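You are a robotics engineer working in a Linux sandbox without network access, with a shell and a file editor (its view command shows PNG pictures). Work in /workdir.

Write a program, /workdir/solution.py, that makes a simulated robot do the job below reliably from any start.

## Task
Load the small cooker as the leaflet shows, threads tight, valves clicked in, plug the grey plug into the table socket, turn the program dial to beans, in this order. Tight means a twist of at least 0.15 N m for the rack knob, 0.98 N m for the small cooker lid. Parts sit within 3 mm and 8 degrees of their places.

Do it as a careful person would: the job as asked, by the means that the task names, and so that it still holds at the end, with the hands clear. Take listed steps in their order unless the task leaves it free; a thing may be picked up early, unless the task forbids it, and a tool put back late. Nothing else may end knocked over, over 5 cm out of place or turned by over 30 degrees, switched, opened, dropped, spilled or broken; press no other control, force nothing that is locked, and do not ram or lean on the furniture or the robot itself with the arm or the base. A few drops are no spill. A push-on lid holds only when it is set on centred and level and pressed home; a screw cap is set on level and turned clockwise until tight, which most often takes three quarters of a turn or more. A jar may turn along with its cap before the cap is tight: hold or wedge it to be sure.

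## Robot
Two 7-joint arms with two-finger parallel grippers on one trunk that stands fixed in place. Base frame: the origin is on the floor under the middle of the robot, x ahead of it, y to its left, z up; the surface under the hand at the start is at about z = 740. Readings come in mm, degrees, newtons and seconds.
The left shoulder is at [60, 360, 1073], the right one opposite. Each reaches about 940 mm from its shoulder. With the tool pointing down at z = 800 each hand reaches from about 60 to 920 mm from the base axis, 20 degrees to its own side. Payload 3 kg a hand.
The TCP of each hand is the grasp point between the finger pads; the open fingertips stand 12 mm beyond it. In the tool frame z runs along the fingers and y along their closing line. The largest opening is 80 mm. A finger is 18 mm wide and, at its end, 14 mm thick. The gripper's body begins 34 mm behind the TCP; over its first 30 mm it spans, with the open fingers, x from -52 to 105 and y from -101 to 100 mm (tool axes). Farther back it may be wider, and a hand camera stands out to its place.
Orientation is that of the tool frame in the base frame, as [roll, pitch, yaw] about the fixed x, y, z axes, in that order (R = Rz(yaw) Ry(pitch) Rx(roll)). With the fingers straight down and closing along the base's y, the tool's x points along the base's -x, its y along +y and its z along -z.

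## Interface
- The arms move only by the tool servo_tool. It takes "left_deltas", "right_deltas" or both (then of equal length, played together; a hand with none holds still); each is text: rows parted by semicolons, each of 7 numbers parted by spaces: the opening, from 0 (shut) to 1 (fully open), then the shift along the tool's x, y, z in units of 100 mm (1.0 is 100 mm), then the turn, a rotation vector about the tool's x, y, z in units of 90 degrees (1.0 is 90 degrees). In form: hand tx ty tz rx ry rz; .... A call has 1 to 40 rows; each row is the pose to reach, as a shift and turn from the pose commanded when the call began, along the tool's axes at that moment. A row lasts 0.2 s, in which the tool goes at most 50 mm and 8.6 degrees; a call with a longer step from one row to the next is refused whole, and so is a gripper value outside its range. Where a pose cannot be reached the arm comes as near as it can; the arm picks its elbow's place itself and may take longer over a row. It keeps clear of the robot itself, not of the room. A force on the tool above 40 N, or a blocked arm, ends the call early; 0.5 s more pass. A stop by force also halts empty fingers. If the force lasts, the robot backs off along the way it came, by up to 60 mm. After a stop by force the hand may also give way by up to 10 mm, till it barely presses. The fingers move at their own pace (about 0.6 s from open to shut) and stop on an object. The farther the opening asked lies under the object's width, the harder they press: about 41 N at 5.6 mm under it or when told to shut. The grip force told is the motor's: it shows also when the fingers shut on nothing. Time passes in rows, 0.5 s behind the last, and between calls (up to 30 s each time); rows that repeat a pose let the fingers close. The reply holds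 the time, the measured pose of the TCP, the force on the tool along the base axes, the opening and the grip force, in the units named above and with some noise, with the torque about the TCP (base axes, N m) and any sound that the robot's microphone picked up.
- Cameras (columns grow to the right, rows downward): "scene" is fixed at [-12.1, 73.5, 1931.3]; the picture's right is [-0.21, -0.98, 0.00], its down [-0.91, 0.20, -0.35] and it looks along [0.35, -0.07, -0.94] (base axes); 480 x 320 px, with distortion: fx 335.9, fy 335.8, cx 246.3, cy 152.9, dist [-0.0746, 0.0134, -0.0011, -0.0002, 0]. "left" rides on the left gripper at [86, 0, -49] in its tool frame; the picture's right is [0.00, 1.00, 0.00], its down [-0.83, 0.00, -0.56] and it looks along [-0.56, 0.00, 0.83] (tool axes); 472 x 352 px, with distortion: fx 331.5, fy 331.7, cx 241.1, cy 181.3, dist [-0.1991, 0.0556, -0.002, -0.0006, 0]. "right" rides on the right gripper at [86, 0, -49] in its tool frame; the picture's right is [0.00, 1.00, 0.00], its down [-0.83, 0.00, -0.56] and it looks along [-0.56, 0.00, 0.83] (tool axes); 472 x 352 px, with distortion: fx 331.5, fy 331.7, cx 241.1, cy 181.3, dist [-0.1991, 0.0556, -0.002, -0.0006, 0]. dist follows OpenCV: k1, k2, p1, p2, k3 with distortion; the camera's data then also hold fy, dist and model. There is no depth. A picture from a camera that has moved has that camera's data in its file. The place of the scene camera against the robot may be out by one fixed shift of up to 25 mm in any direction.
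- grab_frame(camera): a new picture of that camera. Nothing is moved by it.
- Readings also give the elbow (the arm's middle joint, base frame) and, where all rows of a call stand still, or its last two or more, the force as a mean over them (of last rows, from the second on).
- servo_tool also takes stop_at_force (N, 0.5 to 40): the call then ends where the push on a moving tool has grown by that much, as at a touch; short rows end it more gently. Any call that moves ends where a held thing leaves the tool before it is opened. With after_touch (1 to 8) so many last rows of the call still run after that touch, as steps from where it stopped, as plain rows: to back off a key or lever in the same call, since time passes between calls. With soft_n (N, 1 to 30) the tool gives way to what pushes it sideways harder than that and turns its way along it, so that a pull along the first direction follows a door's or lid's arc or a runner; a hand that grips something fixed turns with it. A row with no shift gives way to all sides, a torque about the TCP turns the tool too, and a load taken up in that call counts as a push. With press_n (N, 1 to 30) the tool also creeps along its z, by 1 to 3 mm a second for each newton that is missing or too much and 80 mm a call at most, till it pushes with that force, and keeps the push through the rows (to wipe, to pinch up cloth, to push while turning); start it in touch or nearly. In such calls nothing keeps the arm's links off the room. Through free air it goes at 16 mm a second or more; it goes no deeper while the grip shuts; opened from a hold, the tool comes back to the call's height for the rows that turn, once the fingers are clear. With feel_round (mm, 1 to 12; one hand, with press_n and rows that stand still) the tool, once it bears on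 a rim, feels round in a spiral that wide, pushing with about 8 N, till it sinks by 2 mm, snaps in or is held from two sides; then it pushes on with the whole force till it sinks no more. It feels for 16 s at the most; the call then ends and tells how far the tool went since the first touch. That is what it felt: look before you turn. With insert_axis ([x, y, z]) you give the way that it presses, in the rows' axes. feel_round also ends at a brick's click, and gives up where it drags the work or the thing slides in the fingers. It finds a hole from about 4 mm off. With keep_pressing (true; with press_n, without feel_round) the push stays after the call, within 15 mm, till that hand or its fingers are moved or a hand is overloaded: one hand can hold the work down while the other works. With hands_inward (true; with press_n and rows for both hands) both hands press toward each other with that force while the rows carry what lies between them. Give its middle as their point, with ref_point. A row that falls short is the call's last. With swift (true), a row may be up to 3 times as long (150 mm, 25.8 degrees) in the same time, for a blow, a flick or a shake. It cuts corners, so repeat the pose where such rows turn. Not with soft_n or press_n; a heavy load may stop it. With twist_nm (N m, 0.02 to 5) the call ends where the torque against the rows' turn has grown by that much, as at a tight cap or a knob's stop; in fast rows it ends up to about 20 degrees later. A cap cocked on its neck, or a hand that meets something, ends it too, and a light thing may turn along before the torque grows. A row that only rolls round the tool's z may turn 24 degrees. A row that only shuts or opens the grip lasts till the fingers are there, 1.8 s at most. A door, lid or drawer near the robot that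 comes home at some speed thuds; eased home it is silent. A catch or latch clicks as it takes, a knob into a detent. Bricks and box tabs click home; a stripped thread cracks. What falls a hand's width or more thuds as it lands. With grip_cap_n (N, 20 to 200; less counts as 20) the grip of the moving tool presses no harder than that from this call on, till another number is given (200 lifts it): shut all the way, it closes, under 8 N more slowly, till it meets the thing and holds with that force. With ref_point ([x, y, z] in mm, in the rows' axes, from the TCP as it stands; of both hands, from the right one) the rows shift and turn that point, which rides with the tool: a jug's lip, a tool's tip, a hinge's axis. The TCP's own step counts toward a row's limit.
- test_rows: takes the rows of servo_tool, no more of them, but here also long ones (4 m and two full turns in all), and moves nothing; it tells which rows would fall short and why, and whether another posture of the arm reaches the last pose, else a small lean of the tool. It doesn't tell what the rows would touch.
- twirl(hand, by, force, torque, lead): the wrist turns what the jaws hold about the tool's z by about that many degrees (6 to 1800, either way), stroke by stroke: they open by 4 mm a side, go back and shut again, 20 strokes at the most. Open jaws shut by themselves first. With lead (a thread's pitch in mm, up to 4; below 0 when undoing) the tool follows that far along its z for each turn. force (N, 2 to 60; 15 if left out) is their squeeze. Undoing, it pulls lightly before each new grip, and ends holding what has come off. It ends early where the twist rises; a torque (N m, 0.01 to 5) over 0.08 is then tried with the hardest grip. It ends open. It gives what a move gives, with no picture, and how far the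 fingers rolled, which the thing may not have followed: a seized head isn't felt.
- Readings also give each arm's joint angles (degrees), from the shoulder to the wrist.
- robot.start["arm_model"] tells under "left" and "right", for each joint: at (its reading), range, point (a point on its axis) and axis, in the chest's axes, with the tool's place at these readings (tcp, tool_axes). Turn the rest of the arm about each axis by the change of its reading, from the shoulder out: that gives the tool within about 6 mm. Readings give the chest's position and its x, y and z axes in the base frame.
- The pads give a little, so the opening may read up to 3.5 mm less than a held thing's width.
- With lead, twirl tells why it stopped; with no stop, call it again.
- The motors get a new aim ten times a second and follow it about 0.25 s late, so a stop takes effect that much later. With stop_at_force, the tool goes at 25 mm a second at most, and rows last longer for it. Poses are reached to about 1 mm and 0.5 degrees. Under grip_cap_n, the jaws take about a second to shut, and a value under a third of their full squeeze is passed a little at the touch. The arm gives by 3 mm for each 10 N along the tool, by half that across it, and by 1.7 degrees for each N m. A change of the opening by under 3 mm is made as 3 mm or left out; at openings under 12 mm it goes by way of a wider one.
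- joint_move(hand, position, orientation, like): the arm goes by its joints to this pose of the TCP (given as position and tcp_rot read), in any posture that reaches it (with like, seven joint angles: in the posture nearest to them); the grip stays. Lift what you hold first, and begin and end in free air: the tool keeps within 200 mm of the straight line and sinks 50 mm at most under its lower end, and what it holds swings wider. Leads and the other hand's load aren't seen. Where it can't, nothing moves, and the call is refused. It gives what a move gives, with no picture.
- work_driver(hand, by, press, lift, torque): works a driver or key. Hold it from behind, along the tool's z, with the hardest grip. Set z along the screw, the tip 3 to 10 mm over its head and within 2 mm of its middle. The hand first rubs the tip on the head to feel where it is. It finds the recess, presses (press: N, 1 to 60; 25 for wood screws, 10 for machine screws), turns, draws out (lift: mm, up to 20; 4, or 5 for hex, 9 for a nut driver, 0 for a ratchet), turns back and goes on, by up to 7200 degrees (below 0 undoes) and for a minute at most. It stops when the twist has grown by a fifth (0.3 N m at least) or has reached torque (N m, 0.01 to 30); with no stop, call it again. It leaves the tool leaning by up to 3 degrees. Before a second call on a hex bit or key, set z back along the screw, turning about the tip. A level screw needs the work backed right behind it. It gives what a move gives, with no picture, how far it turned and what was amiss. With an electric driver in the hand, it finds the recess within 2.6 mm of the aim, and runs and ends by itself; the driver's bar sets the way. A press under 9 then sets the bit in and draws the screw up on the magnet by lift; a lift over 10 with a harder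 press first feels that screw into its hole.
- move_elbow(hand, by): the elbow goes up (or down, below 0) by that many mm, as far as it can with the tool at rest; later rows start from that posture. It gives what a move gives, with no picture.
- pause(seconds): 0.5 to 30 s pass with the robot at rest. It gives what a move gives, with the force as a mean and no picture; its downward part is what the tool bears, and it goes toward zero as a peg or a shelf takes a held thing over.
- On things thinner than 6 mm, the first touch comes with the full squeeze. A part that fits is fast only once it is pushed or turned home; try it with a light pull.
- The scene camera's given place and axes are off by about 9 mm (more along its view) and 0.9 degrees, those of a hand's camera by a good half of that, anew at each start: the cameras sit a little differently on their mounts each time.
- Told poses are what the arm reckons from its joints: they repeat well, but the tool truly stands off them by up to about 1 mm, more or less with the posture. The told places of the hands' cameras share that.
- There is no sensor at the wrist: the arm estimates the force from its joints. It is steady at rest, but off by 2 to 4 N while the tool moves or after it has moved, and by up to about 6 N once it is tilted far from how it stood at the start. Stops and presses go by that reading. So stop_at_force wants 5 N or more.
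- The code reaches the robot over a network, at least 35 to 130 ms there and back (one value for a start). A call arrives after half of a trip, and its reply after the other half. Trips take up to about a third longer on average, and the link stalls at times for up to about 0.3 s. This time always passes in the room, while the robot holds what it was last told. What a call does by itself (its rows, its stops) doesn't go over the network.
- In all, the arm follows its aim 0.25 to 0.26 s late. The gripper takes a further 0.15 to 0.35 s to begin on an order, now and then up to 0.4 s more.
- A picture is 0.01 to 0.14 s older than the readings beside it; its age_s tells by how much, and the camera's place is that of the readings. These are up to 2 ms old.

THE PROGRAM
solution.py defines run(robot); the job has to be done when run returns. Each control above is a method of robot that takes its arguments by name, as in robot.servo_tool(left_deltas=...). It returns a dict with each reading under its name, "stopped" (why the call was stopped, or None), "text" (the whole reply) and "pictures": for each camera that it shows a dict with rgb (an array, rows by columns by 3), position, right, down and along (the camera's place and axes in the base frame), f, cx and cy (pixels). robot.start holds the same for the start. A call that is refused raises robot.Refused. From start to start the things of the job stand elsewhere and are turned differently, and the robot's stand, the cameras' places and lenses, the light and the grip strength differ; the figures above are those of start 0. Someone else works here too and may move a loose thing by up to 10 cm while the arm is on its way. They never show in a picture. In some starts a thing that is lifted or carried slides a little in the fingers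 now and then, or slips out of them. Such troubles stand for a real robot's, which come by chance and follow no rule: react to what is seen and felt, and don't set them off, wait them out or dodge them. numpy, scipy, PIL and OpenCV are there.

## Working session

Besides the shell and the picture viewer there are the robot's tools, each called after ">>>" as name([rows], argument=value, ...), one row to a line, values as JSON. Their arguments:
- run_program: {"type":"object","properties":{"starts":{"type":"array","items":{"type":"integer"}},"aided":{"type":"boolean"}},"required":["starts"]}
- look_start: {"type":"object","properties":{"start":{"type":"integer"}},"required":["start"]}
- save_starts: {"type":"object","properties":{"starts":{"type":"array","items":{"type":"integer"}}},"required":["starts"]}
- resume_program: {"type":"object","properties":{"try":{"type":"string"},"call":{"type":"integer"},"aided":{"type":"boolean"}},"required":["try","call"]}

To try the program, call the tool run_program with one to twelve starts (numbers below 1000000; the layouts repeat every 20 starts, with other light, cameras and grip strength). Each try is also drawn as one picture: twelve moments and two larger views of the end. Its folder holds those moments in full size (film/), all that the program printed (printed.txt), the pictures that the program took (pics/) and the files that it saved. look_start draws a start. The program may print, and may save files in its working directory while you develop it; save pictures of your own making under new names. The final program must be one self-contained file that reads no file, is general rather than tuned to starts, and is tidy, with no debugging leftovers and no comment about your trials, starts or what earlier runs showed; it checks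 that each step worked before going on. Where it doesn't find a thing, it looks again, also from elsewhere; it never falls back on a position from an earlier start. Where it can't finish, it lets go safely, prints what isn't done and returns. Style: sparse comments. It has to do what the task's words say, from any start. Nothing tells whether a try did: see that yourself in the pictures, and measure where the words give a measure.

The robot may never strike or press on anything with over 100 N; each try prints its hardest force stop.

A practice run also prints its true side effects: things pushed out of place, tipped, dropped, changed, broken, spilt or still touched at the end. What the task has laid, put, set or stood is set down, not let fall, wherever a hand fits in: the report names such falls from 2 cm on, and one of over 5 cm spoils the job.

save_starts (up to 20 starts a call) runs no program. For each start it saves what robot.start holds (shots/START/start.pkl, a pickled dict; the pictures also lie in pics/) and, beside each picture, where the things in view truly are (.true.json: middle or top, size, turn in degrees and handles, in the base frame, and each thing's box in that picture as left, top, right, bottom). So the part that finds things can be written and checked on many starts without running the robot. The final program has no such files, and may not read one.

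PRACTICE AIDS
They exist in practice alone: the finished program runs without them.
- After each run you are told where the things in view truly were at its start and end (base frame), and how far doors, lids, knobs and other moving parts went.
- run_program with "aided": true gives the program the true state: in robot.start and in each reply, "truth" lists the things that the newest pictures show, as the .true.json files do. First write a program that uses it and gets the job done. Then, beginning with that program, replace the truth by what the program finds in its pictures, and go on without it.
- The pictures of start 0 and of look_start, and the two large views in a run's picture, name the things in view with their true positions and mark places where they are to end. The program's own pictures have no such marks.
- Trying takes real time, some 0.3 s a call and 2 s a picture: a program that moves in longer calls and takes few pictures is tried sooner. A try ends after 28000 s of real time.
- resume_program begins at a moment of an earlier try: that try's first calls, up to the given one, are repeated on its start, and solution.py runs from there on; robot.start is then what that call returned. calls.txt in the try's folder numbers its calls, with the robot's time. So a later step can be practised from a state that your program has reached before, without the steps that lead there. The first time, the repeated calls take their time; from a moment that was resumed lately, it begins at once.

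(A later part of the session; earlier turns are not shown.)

```bash
cd /workdir; cat src/a_geometry.py src/b_arm.py
```

```text
"""Loads the small cooker as its leaflet shows, plugs it in and sets its dial to beans.

Lengths are in mm and angles in degrees. A pose is a 4 x 4 matrix in the base frame. A part's own frame has
its origin in the middle of its foot and z pointing up when the part stands as it does in the cooker.
"""
import itertools

import cv2
import numpy as np
from scipy.spatial import ConvexHull
from scipy.spatial.transform import Rotation

TABLE = 740.0
CRUISE = TABLE + 160  # no loose thing on the table reaches this high


class Failed(Exception):
    """A step did not work."""


def vec(*values):
    return np.array(values, float)


UP, DOWN = vec(0, 0, 1), vec(0, 0, -1)


def norm(v):
    return np.linalg.norm(v, axis=-1)


def unit(v):
    return v / (norm(v)[..., None] + 1e-12)


def wrap(angle):
    return (angle + 180) % 360 - 180


def bearing(v):
    return np.degrees(np.arctan2(v[..., 1], v[..., 0]))


def shift(x=0.0, y=0.0, z=0.0):
    T = np.eye(4)
    T[:3, 3] = x, y, z
    return T


def turn(x=0.0, y=0.0, z=0.0):
    T = np.eye(4)
    T[:3, :3] = Rotation.from_rotvec([x, y, z], degrees=True).as_matrix()
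    return T


def inverse(T):
    return np.linalg.inv(T)


def place_of(T):
    return T[:3, 3].copy()


def rotvec_of(T):
    return Rotation.from_matrix(T[:3, :3]).as_rotvec(degrees=True)


def lean_of(T):
    return np.degrees(np.arccos(np.clip(T[2, 2], -1, 1)))


def lies(T):
    return 45 < lean_of(T) < 135


def carry(T, points):
    return points @ T[:3, :3].T + T[:3, 3]


def put_at(T, place):
    return shift(*(place - place_of(T))) @ T


def apart(A, B):
    """The distance between two poses, with 2 mm for each degree."""
    return norm(place_of(A) - place_of(B)) + 2 * norm(rotvec_of(inverse(A) @ B))


def about(frame, move, T):
    return frame @ move @ inverse(frame) @ T


def pointing(yaw=0.0, pitch=0.0):
    """Fingers down and the camera on the -x side, the fingers then swung towards +x by pitch, all turned by yaw."""
    return turn(z=yaw) @ turn(y=180 - pitch)


def heading_change(A, B):
    q = Rotation.from_matrix(B[:3, :3] @ A[:3, :3].T).as_quat()
    return wrap(2 * np.degrees(np.arctan2(q[2], q[3])))


def between(A, B, step, angle, spin=0):
    """Poses after A up to B in even steps; spin adds whole turns about the upright."""
    yaw = heading_change(A, B)
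    swing = rotvec_of(turn(z=-yaw) @ B @ inverse(A))
    yaw += 360 * spin
    way = place_of(B) - place_of(A)
    count = int(max(1, np.ceil(norm(way) / step), np.ceil(np.hypot(yaw, norm(swing)) / angle)))
    return [put_at(turn(z=yaw * f) @ turn(*swing * f) @ A, place_of(A) + way * f)
            for f in np.arange(1, count + 1) / count]


def crossing(start, way, half):
    """The fractions of way, between 0 and 1, at which a stretch enters and leaves the span from -half to half."""
    way = np.where(np.abs(way) < 1e-9, 1e-9, way)
    a, b = (-half - start) / way, (half - start) / way
    return np.maximum(np.minimum(a, b), 0), np.minimum(np.maximum(a, b), 1)


class Box:
    def __init__(self, x, y, z, frame=np.eye(4)):
        low, high = np.array([x, y, z], float).T
        self.frame, self.half = frame @ shift(*(low + high) / 2), (high - low) / 2
        self.radius = norm(self.half)

    def distance(self, local):
        d = np.abs(local) - self.half
        return norm(np.maximum(d, 0)) + np.minimum(d.max(-1), 0)

    def skin(self, pitch):
        axes = [np.linspace(-h, h, int(np.ceil(2 * h / pitch)) + 1) for h in self.half]
        grid = np.stack(np.meshgrid(*axes), -1).reshape(-1, 3)
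        return carry(self.frame, grid[self.distance(grid) > -1e-6])

    def hides(self, start, way):
        """Whether the stretches from start along way, in the solid's own frame, pass through it."""
        first, last = crossing(start, way, np.maximum(self.half - 2.5, .1))
        return first.max(-1) < last.min(-1)


class Tube:
    def __init__(self, outer, z, inner=None, frame=np.eye(4)):
        self.frame, self.outer, self.inner = frame @ shift(z=sum(z) / 2), outer, inner
        self.half = (z[1] - z[0]) / 2
        self.radius = np.hypot(outer, self.half)

    def distance(self, local):
        r = np.hypot(local[..., 0], local[..., 1])
        across = r - self.outer if self.inner is None else np.maximum(r - self.outer, self.inner - r)
        along = np.abs(local[..., 2]) - self.half
        return np.hypot(np.maximum(across, 0), np.maximum(along, 0)) + np.minimum(np.maximum(across, along), 0)

    def skin(self, pitch):
        a = np.linspace(0, 2 * np.pi, max(8, int(2 * np.pi * self.outer / pitch)), endpoint=False)
        heights = np.linspace(-self.half, self.half, int(np.ceil(2 * self.half / pitch)) + 1)
        return carry(self.frame, np.vstack([np.c_[self.outer * np.cos(a), self.outer * np.sin(a), 0 * a + z]
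                                            for z in heights]))

    def hides(self, start, way):
        first, last = crossing(start[:, 2], way[:, 2], self.half - 1.5)
        start, way = start[:, :2], way[:, :2]
        closest = np.clip(-(start * way).sum(1) / ((way * way).sum(1) + 1e-9), first, last)
        least, *ends = (norm(start + way * t[:, None]) for t in (closest, first, last))
        return (first < last) & (least < self.outer - 2.5) & (np.maximum(*ends) > (self.inner or -3) + 2.5)


def both(half):
    return -half, half


# Places on the cooker (panel towards -x), on the lid (handle along x) and on the socket (face towards -x).
RIM = 185.0
CUP_HOLDER = turn(z=-62) @ shift(133.9, -.2, 134) @ turn(z=90)
SPOON_HOLDER = turn(z=118) @ shift(134.2, .3, 129.6)
DIAL = shift(-118.5, 0, 87)
FLOAT_SEAT = shift(-40.8, 55.5, 56.5)
STEAM_PIN = shift(35.3, 57, 59.8)
LID_HANDLE = shift(0, -11.8, 81.5)
LEAFLET = shift(-99, 0, 160) @ turn(y=36)

SHAPES = {
    'robot': [Tube(80, (0, 420), None, shift(60, y, TABLE)) for y in both(360)],
    'cooker': [Tube(115, (0, RIM), 93), Tube(100, (0, 60)), Box((-121, -100), both(54), (40, 162)),
               Box((110, 139), both(29), (166, 183), turn(z=65)), Box((110, 139), both(29), (166, 183), turn(z=-115)),
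               Box((-25, 6), both(29), (-45, 0), SPOON_HOLDER), Box(both(24), (-16, 25), (-28, 0), CUP_HOLDER)],
    'dial': [Tube(19, (0, 23), None, turn(y=-90))],
    'leaflet': [Box((-97, 100), both(230), (145, 159)), Box((-88, 100), both(223), (0, 145)),
                Box((100, 200), both(900), (0, 900)),
                Box((0, 90), both(213), (0, 332), LEAFLET)],
    'socket': [Box((0, 10), both(43), (4, 89)), Box((10, 54), both(46), (0, 93))],
    'block': [Box(both(18), both(18), (0, 16))],
    'pot': [Tube(93, (0, 140), 90), Tube(100, (137, 140), 90)],
    'rack': [Tube(71, (0, 17)), Tube(6, (0, 100)), Tube(3, (100, 112))],
    'bean pan': [Tube(82, (0, 42), 79), Tube(82, (0, 26)), Tube(13, (0, 42))],
    'rice pan': [Tube(82, (0, 42), 79), Tube(82, (0, 26)), Tube(13, (0, 42))],
    'knob': [Tube(15, (0, 22))],
    'lid': [Tube(115, (0, 28)), Tube(103, (0, 40)), Tube(88, (0, 47)), Box(both(72), both(11), (-40, 11), LID_HANDLE),
            Tube(11, (-12, 0), None, FLOAT_SEAT), Tube(4, (-15, 0), None, STEAM_PIN)],
    'steam valve': [Tube(13.5, (0, 24))],
    'float valve': [Tube(3.5, (0, 10)), Tube(7, (10, 24))],
    'drip cup': [Box(both(20), both(12), (0, 42))],
    'spoon': [Box(both(2), both(25), (0, 66)), Box(both(7), both(9), (66, 170))],
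    'plug': [Box((-27, 0), both(13.5), (0, 24)), Box((0, 21), both(7), (2, 19)), Box((-42, -27), both(6), (6, 18))],
}

HAND = np.vstack([solid.skin(pitch) for solid, pitch in [
    (Box(both(18), both(93), (-40, -34)), 12), (Box(both(22), both(101), (-70, -43)), 14),
    (Box(both(31), both(101), (-100, -80)), 20), (Box(both(30), both(90), (-145, -107)), 22),
    (Box((72, 104), both(14), (-84, -49)), 14), (Box((30, 88), both(15), (-100, -72)), 20),
    (Box((-52, -27), both(15), (-82, -47)), 13), (Tube(46, (-280, -107)), 25)]])
FINGER = np.vstack([Box(both(9), (0, 14), (-8, 12)).skin(7), Box(both(10), (3, 20), (-18, -12)).skin(9),
                    Box(both(11), (5, 26), (-34, -22)).skin(11)])


def finger_points(gap):
    finger = FINGER + vec(0, gap / 2, 0)
    return np.vstack([finger, finger * vec(1, -1, 1)])


def hand_points(gap):
    return np.vstack([HAND, finger_points(gap)])


def part_points(name):
    return np.vstack([solid.skin(max(6, solid.radius / 6)) for solid in SHAPES[name]])


def hidden(solids, points, eye):
    result, sight = np.zeros(len(points), bool), eye - points
    rays = unit(sight)
    for T, solid in solids:
        frame = T @ solid.frame
        towards = eye - frame[:3, 3]
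        if len(points) and towards @ towards - (rays @ towards).max() ** 2 < solid.radius ** 2:
            result |= solid.hides((points - frame[:3, 3]) @ frame[:3, :3], sight @ frame[:3, :3])
    return result


class World(dict):
    """The poses of the things found so far, by name."""

    def room(self, points, skip=(), floor=0.0, far=60.0):
        """The least distance, up to far, from each set of points to the things and to the table less floor."""
        least = np.minimum(points[..., 2].min(-1) - TABLE + floor, far)
        low, high = points.min(-2), points.max(-2)
        for name, T in self.items():
            for solid in SHAPES[name] if name not in skip else ():
                frame = T @ solid.frame
                middle = frame[:3, 3]
                near = norm(np.clip(middle, low, high) - middle) - solid.radius < least
                if near.any():
                    local = (points[near] - middle) @ frame[:3, :3]
                    least[near] = np.minimum(least[near], solid.distance(local).min(-1))
        return least

    def without(self, *names):
        return World({name: T for name, T in self.items() if name not in names})

    def hides(self, points, eye):
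        """Which of the points cannot be seen from eye for the things in the way."""
        return hidden([(T, solid) for name, T in self.items() for solid in SHAPES[name]], points, eye)

    def room_at(self, poses, points, skip=(), floor=0.0):
        poses = np.array(poses)
        chunks = np.array_split(poses, len(poses) // 200 + 1)
        return np.concatenate([self.room(points @ c[:, :3, :3].transpose(0, 2, 1) + c[:, None, :3, 3], skip, floor)
                               for c in chunks])


class Chain:
    """The kinematics of one arm, for many postures at once."""

    def __init__(self, model, chest, chest_axes):
        axes = np.array(chest_axes, float).T
        self.zero = np.array(model['at'], float)
        self.low, self.high = np.array(model['range'], float).T
        self.points = np.array(model['point']) @ axes.T + chest
        self.axes = unit(np.array(model['axis']) @ axes.T)
        self.cross = np.array([np.cross(np.eye(3), a) for a in self.axes])
        self.tcp = axes @ model['tcp'] + chest
        self.tool = Rotation.from_matrix(axes @ np.array(model['tool_axes']).T).as_matrix()

    def forward(self, q):
        angles = np.radians(q - self.zero)[..., None, None]
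        R, t = np.tile(np.eye(3), (len(q), 1, 1)), np.zeros((len(q), 3))
        points, axes = [], []
        for i, K in enumerate(self.cross):
            points.append(R @ self.points[i] + t)
            axes.append(R @ self.axes[i])
            R = R @ (np.eye(3) + np.sin(angles[:, i]) * K + (1 - np.cos(angles[:, i])) * (K @ K))
            t = points[-1] - R @ self.points[i]
        return R @ self.tcp + t, R @ self.tool, np.stack(points, 1), np.stack(axes, 1)

    def solve(self, goals, q, rounds):
        q = np.maximum(q, self.low + (0, 0, 0, 30, 0, 0, 0))  # start with the elbow bent the right way
        for _ in range(rounds):
            place, R, points, axes = self.forward(q)
            off = Rotation.from_matrix(goals[..., :3, :3] @ R.transpose(0, 2, 1)).as_rotvec()
            error = np.hstack([goals[..., :3, 3] - place, 300 * off])
            miss = norm(error)
            if miss.max() < 1:
                break
            J = np.concatenate([np.cross(axes, place[:, None] - points), 300 * axes], 2).transpose(0, 2, 1)
            error *= np.minimum(1, 150 / (miss + 1e-9))[:, None]
            free = np.ones_like(q)
            for _ in range(2):
                Jf = J * free[:, None]
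                pull = np.linalg.solve(Jf @ Jf.transpose(0, 2, 1) + 300 * np.eye(6), error[..., None])
                step = np.degrees((Jf * pull).sum(1))
                free *= ~((q <= self.low) & (step < 0) | (q >= self.high) & (step > 0))
            q = np.clip(q + step, self.low, self.high)
        return q, miss

    def seeds(self, goals):
        """A few postures to start from for each goal, elbow up."""
        heading = bearing(goals[:, :3, 3] - self.points[0]) * np.sign(self.axes[0, 2])
        middle = (self.low[6] + self.high[6]) / 2
        kinds = [(0, 0, 0, 110, 0, 70, middle + roll) for roll in (-110, 0, 110)]
        kinds += [(-35 * side, 25, 30 * side, 110, -70 * side * flip, 90, middle + roll)
                  for side in (-1, 1) for flip in (-1, 1) for roll in (-80, 80)]
        kinds += [(55 * side, -20, -75 * side, 150, -50 * side, 50, middle + roll) for side in (-1, 1) for roll in (-80, 80)]
        q = np.tile(np.array(kinds, float), (len(goals), 1, 1))
        q[..., 0] += heading[:, None]
        return q

    def strain(self, q, world):
        """How awkward the postures are: near a joint's end, stretched out, or with a link near a thing."""
        margin = np.minimum(q - self.low, self.high - q)
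        _, _, points, axes = self.forward(q)
        elbow, wrist = points[:, 3], points[:, 5]
        links = [wrist + axes[:, 5] * s for s in (-60, 0, 60)] + [wrist + (elbow - wrist) * f for f in (.3, .6, 1)]
        room = world.room(np.stack(links, 1), far=130) - 70
        return (((20 / (margin + .5)) ** 2).clip(0, 200).sum(1) + 1000 * (margin[:, 3] < 3)
                + (np.maximum(0, 65 - margin[:, [0, 2]]) ** 2).sum(1) / 200 + (np.maximum(0, 50 - q[:, 3]) / 8) ** 2
                + (np.maximum(0, 40 - room) / 10) ** 3 + np.maximum(0, 1200 - elbow[:, 2]) / 100)

    def track(self, q, paths, world):
        """The worst strain met when each posture follows its own row of poses."""
        worst = np.zeros(len(q))
        for i in range(paths.shape[-3]):
            q, miss = self.solve(paths[..., i, :, :], q, 7)
            worst = np.maximum(worst, self.strain(q, world) + 1000 * (miss > 3))
        return worst

    def best_postures(self, paths, world, hints=None):
        """For each row of poses, the best posture to begin it in and the strain of following it."""
        seeds = self.seeds(paths[:, 0])
        if hints is not None:
            seeds = np.hstack([seeds, hints[:, None]])
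        paths = np.repeat(paths, seeds.shape[1], 0)
        q, miss = self.solve(paths[:, 0], seeds.reshape(-1, 7), 22)
        strain, found = np.full(len(q), 1e4), miss < 3
        if found.any():
            strain[found] = self.track(q[found], paths[found], world)
        strain = strain.reshape(seeds.shape[:2])
        return q.reshape(seeds.shape)[np.arange(len(seeds)), strain.argmin(1)], strain.min(1)


def stations(poses, step=130, angle=30):
    return [poses[0]] + [T for A, B in zip(poses, poses[1:]) for T in between(A, B, step, angle)]


def padded(paths):
    longest = max(map(len, paths))
    return np.array([path + path[-1:] * (longest - len(path)) for path in paths])


def whole_turns(A, B):
    """The whole turns about the upright that a wrist might add on its way from A to B."""
    return [spin for spin in (0, -1, 1) if abs(heading_change(A, B) + 360 * spin) < 310]


def upright_at(place, T):
    """The tool's pose at place that points straight down and keeps the heading of T."""
    return shift(*place) @ pointing(bearing(T[:3, 1]) - 90)


def raised(T, height):
    return shift(z=height) @ T


def backed(T, distance):
    return T @ shift(z=-distance)


def clicked(reply):
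    heard = [line for line in reply['text'].split('\n') if line.startswith('heard')]
    return any(word in line for line in heard for word in ('snap', 'click'))


class Link:
    """The robot and its latest readings."""

    def __init__(self, robot):
        self.robot, self.readings, self.clicks = robot, dict(robot.start), 0

    def call(self, control, **arguments):
        try:
            reply = getattr(self.robot, control)(**arguments)
        except self.robot.Refused as refusal:
            raise Failed('%s was refused: %s' % (control, refusal))
        self.readings.update(reply)
        self.clicks += clicked(reply)
        return reply


class Arm:
    def __init__(self, link, side, world):
        self.link, self.side, self.world = link, side, world
        self.sign = 1 if side == 'left' else -1
        start = link.readings
        self.chain = Chain(start['arm_model'][side], vec(*start['chest position']), start['chest axes'])
        self.opening = 80
        self.partner = self.load = self.in_hand = self.width = self.trail = None

    def reading(self, name):
        return np.array(self.link.readings['%s_%s' % (self.side, name)], float)

    @property
    def pose(self):
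        T = shift(*self.reading('position'))
        T[:3, :3] = Rotation.from_euler('xyz', self.reading('tcp_rot'), degrees=True).as_matrix()
        return T

    @property
    def gap(self):
        return float(self.reading('finger_gap'))

    @property
    def load_pose(self):
        return self.pose @ self.in_hand

    @property
    def holding(self):
        return self.load is not None and self.opening == 0 and self.gap > 1.5

    def rows(self, poses, unwrap=False):
        """With unwrap, turns go on past 180 degrees instead of changing sign."""
        rows, last = [], np.zeros(3)
        for T in inverse(self.pose) @ np.array(poses):
            turned = rotvec_of(T)
            last = min([turned, turned - 360 * unit(turned) * unwrap], key=lambda other: norm(other - last))
            rows.append([np.clip(self.opening / 80, 0, 1), *place_of(T) / 100, *last / 90])
        return {self.side + '_deltas': ';'.join(' '.join('%.5f' % v for v in row) for row in rows)}

    def play(self, poses, **options):
        while True:
            rows, poses = poses[:40], poses[40:]
            reply = self.link.call('servo_tool', **self.rows(rows), **options)
            if self.load and self.opening == 0 and ('left the tool' in reply['text'] or self.gap < self.width - 2):
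                self.width = self.gap
                raise Failed('the %s slipped in the hand' % self.load)
            if reply['stopped'] or not poses or self.off(rows[-1]) > 20:
                return reply
            poses = between(self.pose, poses[0], 45, 8) + poses[1:]

    def line(self, goal, step=30, angle=7, **options):
        return self.play(between(self.pose, goal, step, angle) + [goal], **options)

    def off(self, goal):
        return apart(self.pose, goal)

    def go(self, goal, step=30):
        reply = self.line(goal, step)
        if not reply['stopped'] and self.off(goal) > 2:
            reply = self.line(goal, step)
        if reply['stopped'] or self.off(goal) > 5:
            raise Failed('the %s hand did not get there (%s)' % (self.side, reply['stopped'] or 'out of reach'))

    def touch(self, way, force=7):
        """Moves by way, the last of it slowly, till it meets something; tells whether it did."""
        start, goal = self.pose, shift(*way) @ self.pose
        near = shift(*unit(way) * max(0, norm(way) - 15)) @ start
        return bool(self.play(between(start, near, 5, 5) + between(near, goal, 2, 5), stop_at_force=force)['stopped'])

    def jaws(self, opening, **options):
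        self.opening = opening
        return self.play([self.pose] * 3, **options)

    def feel(self, way, force, width):
        """Feels round for the opening ahead and presses into it."""
        self.play([self.pose] * 5, press_n=force, feel_round=width, insert_axis=(way @ self.pose[:3, :3]).tolist())

    def press(self, way, force, rows=8):
        self.play([self.pose] * rows, press_n=force, insert_axis=(way @ self.pose[:3, :3]).tolist())

    def short_of(self, goal, way):
        return (place_of(goal) - place_of(self.pose)) @ way

    def points(self):
        points = hand_points(max(self.gap, self.opening))
        return np.vstack([points, carry(self.in_hand, part_points(self.load))]) if self.load else points

    def routes(self, goal):
        """The ways to goal that keep clear of the things, lowest first: up, across and down."""
        ends, points = (self.pose, goal), self.points()
        rooms = np.minimum(self.world.room_at(ends, points, floor=15), 12) - 3
        lowest = min(T[2, 3] for T in ends)
        if norm((ends[0] - goal)[:2, 3]) > 150:
            lowest = max(lowest, *(CRUISE + T[2, 3] - carry(T, points)[:, 2].min() for T in ends))
        for height, spin in itertools.product(np.arange(lowest, max(lowest + 1, 1300), 40), whole_turns(*ends)):
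            A, B = (raised(T, max(0, height - T[2, 3])) for T in ends)
            rows = between(ends[0], A, 45, 8) + between(A, B, 45, 8, spin) + between(B, goal, 45, 8)
            fine = np.array(stations([ends[0]] + rows, 23, 8))
            needed = [room + np.maximum(0, norm((fine - T)[:, :2, 3]) - 10) / 3 for room, T in zip(rooms, ends)]
            if (self.world.room_at(fine, points, floor=15) >= np.minimum(np.min(needed, 0), 25)).all():
                yield rows

    def reaches(self, poses):
        """Whether the robot reckons that the arm can follow the poses from its present posture."""
        poses = [poses[i] for i in np.unique(np.linspace(0, len(poses) - 1, 40).round().astype(int))]
        try:
            return 'fall short' not in self.link.call('test_rows', **self.rows(poses, True))['text']
        except Failed:
            return False

    def follow(self, goal, onward, limit=1000):
        """Takes the easiest route to goal that leaves the arm able to go on; tells whether there was one."""
        routes = list(itertools.islice(self.routes(goal), 6))
        if not routes:
            return False
        paths = padded([rows[1::2] + onward for rows in routes])
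        strain = self.chain.track(np.tile(self.reading('joint angles'), (len(paths), 1)), paths, self.world)
        for i in np.argsort(strain + [.1 * len(rows) for rows in routes])[:4]:
            if strain[i] < limit and self.reaches(routes[i] + onward):
                reply = self.play(routes[i] + [goal])
                if reply['stopped']:
                    raise Failed('the %s hand was stopped on its way (%s)' % (self.side, reply['stopped']))
                if 2 < self.off(goal) < 20:
                    self.line(goal)
                return self.off(goal) < 5
        return False

    def travel(self, goal, then=()):
        """Goes to goal through free air, in a posture that can go on to the poses then; tells whether it could."""
        onward = stations([goal, *then])
        best = 1000 if self.load else self.chain.best_postures(np.array([onward]), self.world)[1][0]
        for _ in range(3):
            if self.follow(goal, onward, min(best + 12, 1000)):
                return True
            if not self.ease():
                break
        if self.load not in ('pot', 'bean pan', 'rice pan') and self.rise():
            for high in self.high_poses(goal):
                if self.refold(stations([high, raised(goal, high[2, 3] - goal[2, 3]), goal]), onward) \
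                        and self.follow(goal, onward):
                    return True
        return self.follow(goal, onward, 2000)

    def strains(self, ends):
        """The strain after a short, straight move to each of the poses; it is high where a thing is in the way."""
        start, points = self.pose, self.points()
        needed = min(self.world.room_at([start], points, floor=15)[0], 12) - 3
        rooms = np.array([self.world.room_at(between(start, T, 18, 8), points, floor=15).min() for T in ends])
        q, miss = self.chain.solve(np.array(ends), np.tile(self.reading('joint angles'), (len(ends), 1)), 12)
        return self.chain.strain(q, self.world) + 1000 * (miss > 3) + 10 * np.maximum(0, needed - rooms)

    def ease(self):
        """Makes a short move that takes the arm out of an awkward posture; tells whether there was such a move."""
        start = self.pose
        righted = between(start, upright_at(place_of(start), start), 45, 25)[0]
        ends = [shift(*unit(vec(*way)) * 60) @ T for T in (start, righted)
                for way in itertools.product((0, -1, 1), (0, -1, 1), (0, 1))]
        strains = self.strains(ends)
        for i in np.argsort(strains)[:5]:
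            if strains[i] < strains[0] - 3 and self.reaches(between(start, ends[i], 18, 8)):
                return not self.line(ends[i], 18)['stopped']
        return False

    def high_poses(self, T):
        x, y, z = place_of(T)
        inward = vec(500, y / 2 + 120 * self.sign, 1190)
        return [put_at(T, vec(np.clip(x, 380, 520), y, max(z, 1190))), put_at(T, inward), upright_at(inward, T)]

    def rise(self):
        return self.pose[2, 3] > 1185 and self.pose[0, 3] < 530 \
            or any(self.follow(high, [high], 2000) for high in self.high_poses(self.pose))

    def refold(self, path, onward):
        """Goes by the joints to the start of the path, in the posture that suits it and the way onward best."""
        last = self.chain.best_postures(np.array([onward]), self.world)[0]
        for T in path[::-1]:
            last = self.chain.solve(T, last, 8)[0]
        like, strain = self.chain.best_postures(np.array([path + onward[1:]]), self.world, last)
        if strain[0] >= 1000:
            return False
        try:
            reply = self.link.call(
                'joint_move', hand=self.side, position=place_of(path[0]).tolist(), like=like[0].tolist(),
                orientation=Rotation.from_matrix(path[0][:3, :3]).as_euler('xyz', degrees=True).tolist())
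        except Failed:
            return False
        if reply['stopped']:
            raise Failed('the %s hand was stopped on its way (%s)' % (self.side, reply['stopped']))
        return True

    def bring(self, goal, then=()):
        if not self.travel(goal, then):
            raise Failed('the %s hand found no way there' % self.side)

    def park(self):
        if self.pose[1, 3] * self.sign < 540 or self.pose[2, 3] < 1100:
            self.bring(shift(400, 600 * self.sign, 1150) @ pointing(35 * self.sign))
```

```bash
cd /workdir; cat src/c_sight.py src/c_watch.py
```

```text
class Habit:
    """How to look for a thing on the table: the agreement that makes it sure, a ring on which its colour shows,
    the step of the search, the poses in which it may rest and the headings to try once its place is known."""

    def __init__(self, sure, colour, radius, height, pitch, rests=(np.eye(4),), spins=()):
        self.sure, self.colour, self.ring = sure, COLOURS.index(colour), ring(radius, height, 12 if radius else 1)
        self.pitch, self.rests, self.spins = pitch, rests, spins


def ring(radius, height, count):
    a = np.linspace(0, 2 * np.pi, count, endpoint=False)
    return np.c_[radius * np.cos(a), radius * np.sin(a), height + 0 * a]


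def on_side(height, middle):
    return shift(z=height) @ turn(y=-90) @ shift(z=-middle)


def headed(headings, *rests):
    return [turn(z=heading) @ rest for rest in rests or [np.eye(4)] for heading in headings]


# How the small parts lie when they have toppled.
SIDES = {'knob': [on_side(15.3, 11)], 'steam valve': [on_side(13.5, 12)],
         'drip cup': [on_side(11.7, 21) @ turn(z=-90), on_side(19.8, 21)]}

HABITS = {
    'cooker': Habit(.35, 'dark', 106, 185, 9, spins=range(0, 360, 5)),
    'leaflet': Habit(.33, 'plain', 20, 200, 10, headed((-8, 0, 8), shift(70))),
    'pot': Habit(.45, 'plain', 95, 140, 8),
    'lid': Habit(.42, 'dark', 95, 40, 8, spins=range(0, 360, 5)),
    'bean pan': Habit(.42, 'blue', 80, 38, 7),
    'rice pan': Habit(.42, 'yellow', 80, 38, 7),
    'rack': Habit(.42, 'plain', 66, 15, 6, spins=range(0, 120, 6)),
    'socket': Habit(.35, 'white', 0, 47, 6, headed((-20, 0, 20))),
    'spoon': Habit(.5, 'white', 12, 7, 7, headed(range(0, 360, 9), on_side(6.7, 32))),
    'block': Habit(.5, 'wood', 10, 15, 4, headed(range(0, 90, 18))),
    'plug': Habit(.37, 'plain', 6, 16, 4, headed(range(0, 360, 20), shift(14))),
    'knob': Habit(.45, 'red', 6, 14, 4, [np.eye(4)] + headed(range(0, 180, 30), *SIDES['knob'])),
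    'drip cup': Habit(.5, 'plain', 5, 22, 4, headed(range(0, 180, 18), np.eye(4), *SIDES['drip cup'])),
    'steam valve': Habit(.34, 'grey', 6, 14, 4, [np.eye(4)] + headed(range(0, 180, 30), *SIDES['steam valve'])),
    'float valve': Habit(.3, 'red', 0, 7, 3, headed(range(0, 360, 24), on_side(6.5, 17))),
}
GLIMPSE = .12  # the least share of a thing's edges that a picture has to show
# How far a fit may shift and turn a thing.
FLAT, AFLOAT, SETTLED = (8, 8, 0, 0, 0, 10), (8, 8, 8, 0, 0, 10), (1, 1, 0, 0, 0, 2)


def table_grid(pitch, near=None):
    low, high = (vec(100, -900), vec(1200, 900)) if near is None else (near[:2] - 135, near[:2] + 135)
    x, y = np.meshgrid(*(np.arange(a, b, pitch) for a, b in zip(low, high)))
    return np.dstack([x, y, np.full(x.shape, TABLE)])


def table_outline(pictures):
    """The straight edges round the green top, as rows of an outward normal and an offset."""
    grid, green = table_grid(8), 0
    for picture in pictures:
        pixels, inside = picture.project(grid)
        green = np.maximum(green, picture.read(picture.paints[..., -1], pixels) * inside)
    green = cv2.morphologyEx((green > .6).astype(np.uint8), cv2.MORPH_OPEN, np.ones((5, 5)))
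    count, labels = cv2.connectedComponents(green)
    if count < 2:
        raise Failed('the table was not found')
    return ConvexHull(grid[labels == np.bincount(labels[green > 0]).argmax()][:, :2]).equations


def distinct(rated, count, spacing):
    """The best rated poses that lie apart from each other."""
    chosen = []
    for rate, T in sorted(rated, key=lambda pair: -pair[0]):
        if len(chosen) < count and all(norm(place_of(T) - place_of(other)) > spacing for _, other in chosen):
            chosen.append((rate, T))
    return chosen


def scan(picture, name, places, world):
    """Rated poses at which the thing may rest on the table, by one picture."""
    habit = HABITS[name]
    pixels, inside = picture.project(places[:, None] + habit.ring)
    paint = picture.read(cv2.dilate(picture.paints[..., habit.colour].astype(np.float32), np.ones((3, 3))), pixels)
    places = places[(inside.mean(1) > .5) & ((paint * inside).sum(1) > .65 * inside.sum(1))]
    pixels, inside = picture.project(places[:, None] + ring(MODELS[name].size + 15, 0, 12))
    places = places[(picture.read(picture.paints[..., -1], pixels) * inside).sum(1) > 1.5]
    middles = places + habit.ring.mean(0)
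    behind = middles + (middles - picture.eye) * habit.ring[0, 2] / (picture.eye[2] - middles[:, 2:])
    places = places[~world.hides(behind, picture.eye)]
    tiles, rated = np.floor(places[:, :2] / 110) @ vec(1, 100), []
    for tile, rest in itertools.product(set(tiles), habit.rests):
        poses = np.tile(rest, ((tiles == tile).sum(), 1, 1))
        poses[:, :3, 3] += places[tiles == tile]
        typical = poses.mean(0)
        edges, spots = picture.facing(name, typical)
        rates = picture.rate(name, edges[::len(edges) // 70 + 1], spots[::len(spots) // 20 + 1], poses,
                             habit.pitch * picture.scale(place_of(typical)) / 2.2)
        rated += [(rates[i], poses[i]) for i in np.argsort(-rates)[:3] if rates[i] > .05]
    return rated


def agreement(pictures, name, T, world, blur=0.0):
    """How well the pictures agree with the thing standing at T, blurred by so many mm."""
    total = weights = 0
    for picture in pictures:
        edges, spots, share = picture.features(name, T, world)
        if share > GLIMPSE:
            scale = picture.scale(place_of(T))
            total += share ** 2 * scale * picture.rate(name, edges, spots, T[None], blur * scale)[0]
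            weights += share ** 2 * scale
    return total / (weights or 1)


def fitted(pictures, name, T, world, reaches, freedom=FLAT, frame=None):
    unknown = Unknown(name, T, freedom, frame)
    adjust([(picture, unknown) for picture in pictures if picture.features(name, T, world)[2] > GLIMPSE], world, reaches)
    return unknown.pose


def respun(pictures, name, T, world):
    """T turned to the heading that the pictures agree with best."""
    return max([T] + [T @ turn(z=a) for a in HABITS[name].spins if a],
               key=lambda other: agreement(pictures, name, other, world, 4))


def inland(outline, places):
    return -(places[..., :2] @ outline[:, :2].T + outline[:, 2]).max(-1)


def locate(pictures, name, world, outline, near=None, height=0.0):
    """The rate and pose of the best match for the thing on the table, or so high over it."""
    world, habit = world.without(name), HABITS[name]
    places = table_grid(habit.pitch, near)
    places = places[inland(outline, places) > -10] + UP * height
    rated = [pair for picture in pictures for pair in distinct(scan(picture, name, places, world), 3, 10)]
    rated = [(agreement(pictures, name, T, world, habit.pitch), T) for _, T in distinct(rated, 12, 6)]
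    best = 0, None
    for _, T in distinct(rated, 2 if habit.spins else 4, 10):
        T = fitted(pictures, name, T, world, (8, 4))
        if habit.spins:
            T = respun(pictures, name, T, world)
        T = fitted(pictures, name, T, world, (4, 2))
        rate = agreement(pictures, name, T, world)
        if rate > best[0] and world.room_at([T], part_points(name), floor=1000)[0] > (-40 if name == 'leaflet' else -5):
            best = rate, T
    return best


def snapped(picture, name, T, world, span, freedom=FLAT):
    """The pose within span of T at which the thing fits the picture best."""
    edges, spots, _ = picture.features(name, T, world)
    steps = [np.linspace(-span, span, 9) if free else [0] for free in freedom[:3]]
    poses = np.array([shift(*step) @ T for step in itertools.product(*steps)])
    blur = span / 8 * picture.scale(place_of(T))
    best = poses[picture.rate(name, edges, spots[::len(spots) // 30 + 1], poses, blur).argmax()]
    return fitted([picture], name, best, world, (2 + 2 * blur, 3, 2), freedom)


def calibrate(pictures, cooker):
    """Finds the cameras' errors from several views of the cooker; returns its pose."""
    empty, cameras = World(), list({picture.camera for picture in pictures})
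    for span in (30, 14, 8):
        seeming = {picture: snapped(picture, 'cooker', cooker, empty, span, AFLOAT) for picture in pictures
                   if picture.features('cooker', cooker, empty)[2] > .4}
        unknown = Unknown('cooker', put_at(cooker, vec(*cooker[:2, 3], TABLE)), (20, 20, 0, 0, 0, 10))
        sightings = [(picture, unknown) for picture in seeming]
        adjust(sightings, empty, (2,), cameras, seeming)
        adjust(sightings, empty, (4, 2), cameras)
        cooker = respun(pictures, 'cooker', unknown.pose, empty)
    return cooker


MOUNT = shift(86, 0, -49) @ turn(y=-34) @ turn(z=90)


def viewing(eye, yaw, slant):
    """The tool's pose that has the camera at eye, looking slant degrees ahead of straight down."""
    T = pointing(yaw, slant - 34)
    return shift(*(eye - place_of(T @ MOUNT))) @ T


def watching(target, distance, yaw, slant):
    return viewing(target - distance * pointing(yaw, slant)[:3, 2], yaw, slant)


def wide_views(s):
    return [viewing(vec(440, 130 * s, 1270), -40 * s, 5), viewing(vec(400, 130 * s, 1250), 10 * s, 30),
            viewing(vec(400, 460 * s, 1250), -10 * s, 33), viewing(vec(440, 460 * s, 1270), 0, 0)]


def middle_of(name, T):
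    return carry(T, MODELS[name].middle)


def end_for_end(name, T):
    return about(shift(*middle_of(name, T)), turn(*180 * (UP if lies(T) else T[:3, 0])), T)


def unevenness(picture, name, T):
    """How much the light varies over the end of the part that is its foot in T."""
    half = MODELS[name].points[:, :2].max(0) - 4
    points = np.vstack([ring(radius, 0, 16) for radius in np.linspace(0, 1, 9)]) * vec(*half, 0)
    light = picture.read(picture.image, picture.project(carry(T, points))[0]).sum(1) ** 2
    return np.ptp(np.percentile(light, (5, 95))) / np.median(light)


class Sight:
    """Finds the things with the hands' cameras and keeps the world up to date."""

    def __init__(self, link, arms, world):
        self.link, self.arms, self.world = link, arms, world
        self.cameras = {arm: Camera() for arm in arms}
        self.outline = None

    def look(self, arm):
        shot = self.link.call('grab_frame', camera=arm.side)['pictures'][arm.side]
        return Picture(shot, self.cameras[arm], arm.pose, arm.gap)

    def tour(self, arm, poses):
        """Pictures from those of the poses that the hand gets to."""
        arm.partner.park()
        arm.opening = 80
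        return [self.look(arm) for T in poses if arm.travel(T)]

    def arm_for(self, place):
        return self.arms[int(place[1] < 0)]

    def inspect(self, target, distance, count=2, yaws=range(0, 360, 30), slants=(10, 35), arm=None):
        """Pictures of a place from different sides."""
        arm = arm or self.arm_for(target)
        poses = np.array([watching(target, distance, yaw, slant) for yaw in yaws for slant in slants])
        eyes = (poses @ MOUNT)[:, :3, 3]
        costs = arm.chain.best_postures(poses[:, None], self.world)[1] + [arm.off(T) / 60 for T in poses]
        costs += 1000 * (self.world.room_at(poses, hand_points(80)) < 20)
        costs += [40 * self.world.hides((target + unit(eye - target) * 40)[None], eye)[0] for eye in eyes]
        chosen = distinct([(-cost, T @ MOUNT) for cost, T in zip(costs, poses) if cost < 1000], count, distance / 2)
        return self.tour(arm, [T @ inverse(MOUNT) for _, T in chosen])

    def survey(self):
        """Looks over the table with both hands, works out the cameras' errors on the cooker and finds the things."""
        left, right = self.arms
        pictures = self.tour(left, wide_views(1)) + self.tour(right, wide_views(-1)[::-1])
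        cooker = locate(pictures, 'cooker', self.world, table_outline(pictures))[1]
        if cooker is None:
            raise Failed('the cooker was not found')
        self.world['cooker'], place = cooker, place_of(cooker)
        for arm in (right, left):
            pictures += self.tour(arm, [watching(place + vec(-90, 0, 100), 390, 25 * arm.sign, 33),
                                        watching(place + vec(-40, 0, 130), 380, -75 * arm.sign, 30),
                                        watching(place + vec(0, 0, 150), 370, 180, 0)])
        self.place_cooker(calibrate(pictures, self.world.pop('cooker')))
        if agreement(pictures, 'cooker', self.world['cooker'], self.world) < HABITS['cooker'].sure:
            del self.world['cooker'], self.world['dial']
            raise Failed('the cooker was not found')
        self.outline = table_outline(pictures)
        if not self.find(pictures, 'leaflet', place_of(self.world['cooker'] @ shift(220))):
            raise Failed('the stand behind the cooker was not found')
        found = ['cooker'] + [name for name in list(HABITS)[2:] if self.find(pictures, name)]
        unknowns = [Unknown(name, self.world[name], SETTLED) for name in found]
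        adjust([(picture, u) for picture in pictures for u in unknowns], self.world, (3, 2), list(self.cameras.values()))
        self.world.update({u.name: u.pose for u in unknowns})
        self.place_cooker(self.world['cooker'])

    def place_cooker(self, T):
        self.world.update(cooker=T, dial=T @ DIAL)

    def find(self, pictures, name, near=None):
        rate, T = locate(pictures, name, self.world, self.outline, near)
        if rate > HABITS[name].sure:
            self.world[name] = T
        return rate > HABITS[name].sure

    def refit(self, pictures, name, T, freedom=FLAT):
        """Corrects the pose of a thing that should be at T or close by; tells whether it is there."""
        sure = HABITS[name].sure
        settled = fitted(pictures, name, T, self.world, (5, 3, 2), np.minimum(freedom, (1.5, 1.5, 1.5, 0, 0, 3)))
        rated = [(agreement(pictures, name, settled, self.world) + .08, settled)]
        for picture in pictures:
            if picture.features(name, T, self.world)[2] > GLIMPSE:
                other = fitted(pictures, name, snapped(picture, name, T, self.world, 10, freedom), self.world, (3, 2), freedom)
                rated.append((agreement(pictures, name, other, self.world), other))
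        rate, T = max(rated, key=lambda pair: pair[0])
        if rate > sure:
            self.world[name] = T
        return rate > sure

    def follow_up(self, pictures, name):
        """Finds a thing where it was last seen or, if it has been moved, nearby; forgets it otherwise."""
        T = self.world[name]
        if not self.refit(pictures, name, T) and not self.find(pictures, name, middle_of(name, T)):
            del self.world[name]
        return name in self.world

    def review(self, place, names):
        """Looks at a place anew and follows up those of the things that should be near it."""
        pictures = self.inspect(vec(*place[:2], TABLE + 20), 400)
        for name in names:
            if name in self.world and norm(place_of(self.world[name]) - place) < 200:
                self.follow_up(pictures, name)
        for name in names:
            if name not in self.world:
                self.find(pictures, name, place)

    def search(self, name, near=None):
        """Looks for a thing round the place near, then all over the table and last behind the cooker."""
        cooker, pictures = place_of(self.world['cooker']), []
        rounds = [lambda: self.inspect(vec(*near[:2], TABLE + 20), 400)] if near is not None else []
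        for arm in sorted(self.arms, key=lambda arm: near is not None and arm is not self.arm_for(near)):
            rounds.append(lambda arm=arm: self.tour(arm, wide_views(arm.sign)))
        for x, y in [(-160, 0), (-150, 250), (-150, -250), (110, 150), (110, -150)]:
            rounds.append(lambda x=x, y=y: self.inspect(cooker + vec(x, y, 20), 380))
        for take_pictures in rounds:
            pictures = take_pictures()
            if self.find(pictures, name) and (name not in SIDES or self.study(name)):
                return
        raise Failed('the %s was not found' % name)

    def study(self, name):
        """Makes out from close by how a part that may have toppled rests, and at which end its opening is."""
        place = middle_of(name, self.world.pop(name))
        if not self.find(self.inspect(place, 210, 3, slants=(20, 40)), name, place):
            return False
        T = self.world[name]
        views = (bearing(T[:3, 2]) + vec(0, 30, -30, 180, 150, 210), (42, 52)) if lies(T) else (range(0, 360, 30), (15, 25))
        for picture in self.inspect(middle_of(name, T), 180, 1, *views):
            if self.refit([picture], name, T):
                poses = [self.world[name], end_for_end(name, self.world[name])]
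                top_seen, foot_seen = sorted(poses, key=lambda T: T[:3, 2] @ (place_of(T) - picture.eye))
                hollow = unevenness(picture, name, foot_seen) > .25
                self.world[name] = foot_seen if hollow != (name == 'drip cup') else top_seen
        return True

    def gauge(self, arm, name):
        """Measures from straight above how the part and the pot stand in the cooker; tells whether the part was seen."""
        cooker = self.world['cooker']
        pictures = self.inspect(place_of(cooker) + UP * RIM, 290, 1, slants=(0,), arm=arm)
        bias = place_of(fitted(pictures, 'cooker', cooker, self.world, (4, 2), SETTLED)) - place_of(cooker)
        seen = [part for part in {'pot', name} if self.refit(pictures, part, self.world[part])]
        self.world.update({part: shift(*-bias) @ self.world[part] for part in seen})
        return name in seen

    def dial_angle(self, picture):
        """The dial's angle from the upright, clockwise as one faces it."""
        pivot, world = self.world['cooker'] @ DIAL, self.world.without('dial')
        poses = [snapped(picture, 'dial', pivot @ turn(x=a), world, 4, (2, 2, 2, 0, 0, 0)) for a in range(-126, 100, 9)]
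        T = max(poses, key=lambda T: agreement([picture], 'dial', T, world, .7))
        T = fitted([picture], 'dial', T, world, (5, 3, 2), (2, 2, 2, 6, 0, 0), put_at(pivot, place_of(T)))
        if agreement([picture], 'dial', T, world) < .4:
            raise Failed('the dial could not be read')
        self.world['dial'] = T
        return rotvec_of(inverse(pivot) @ T)[0]
```

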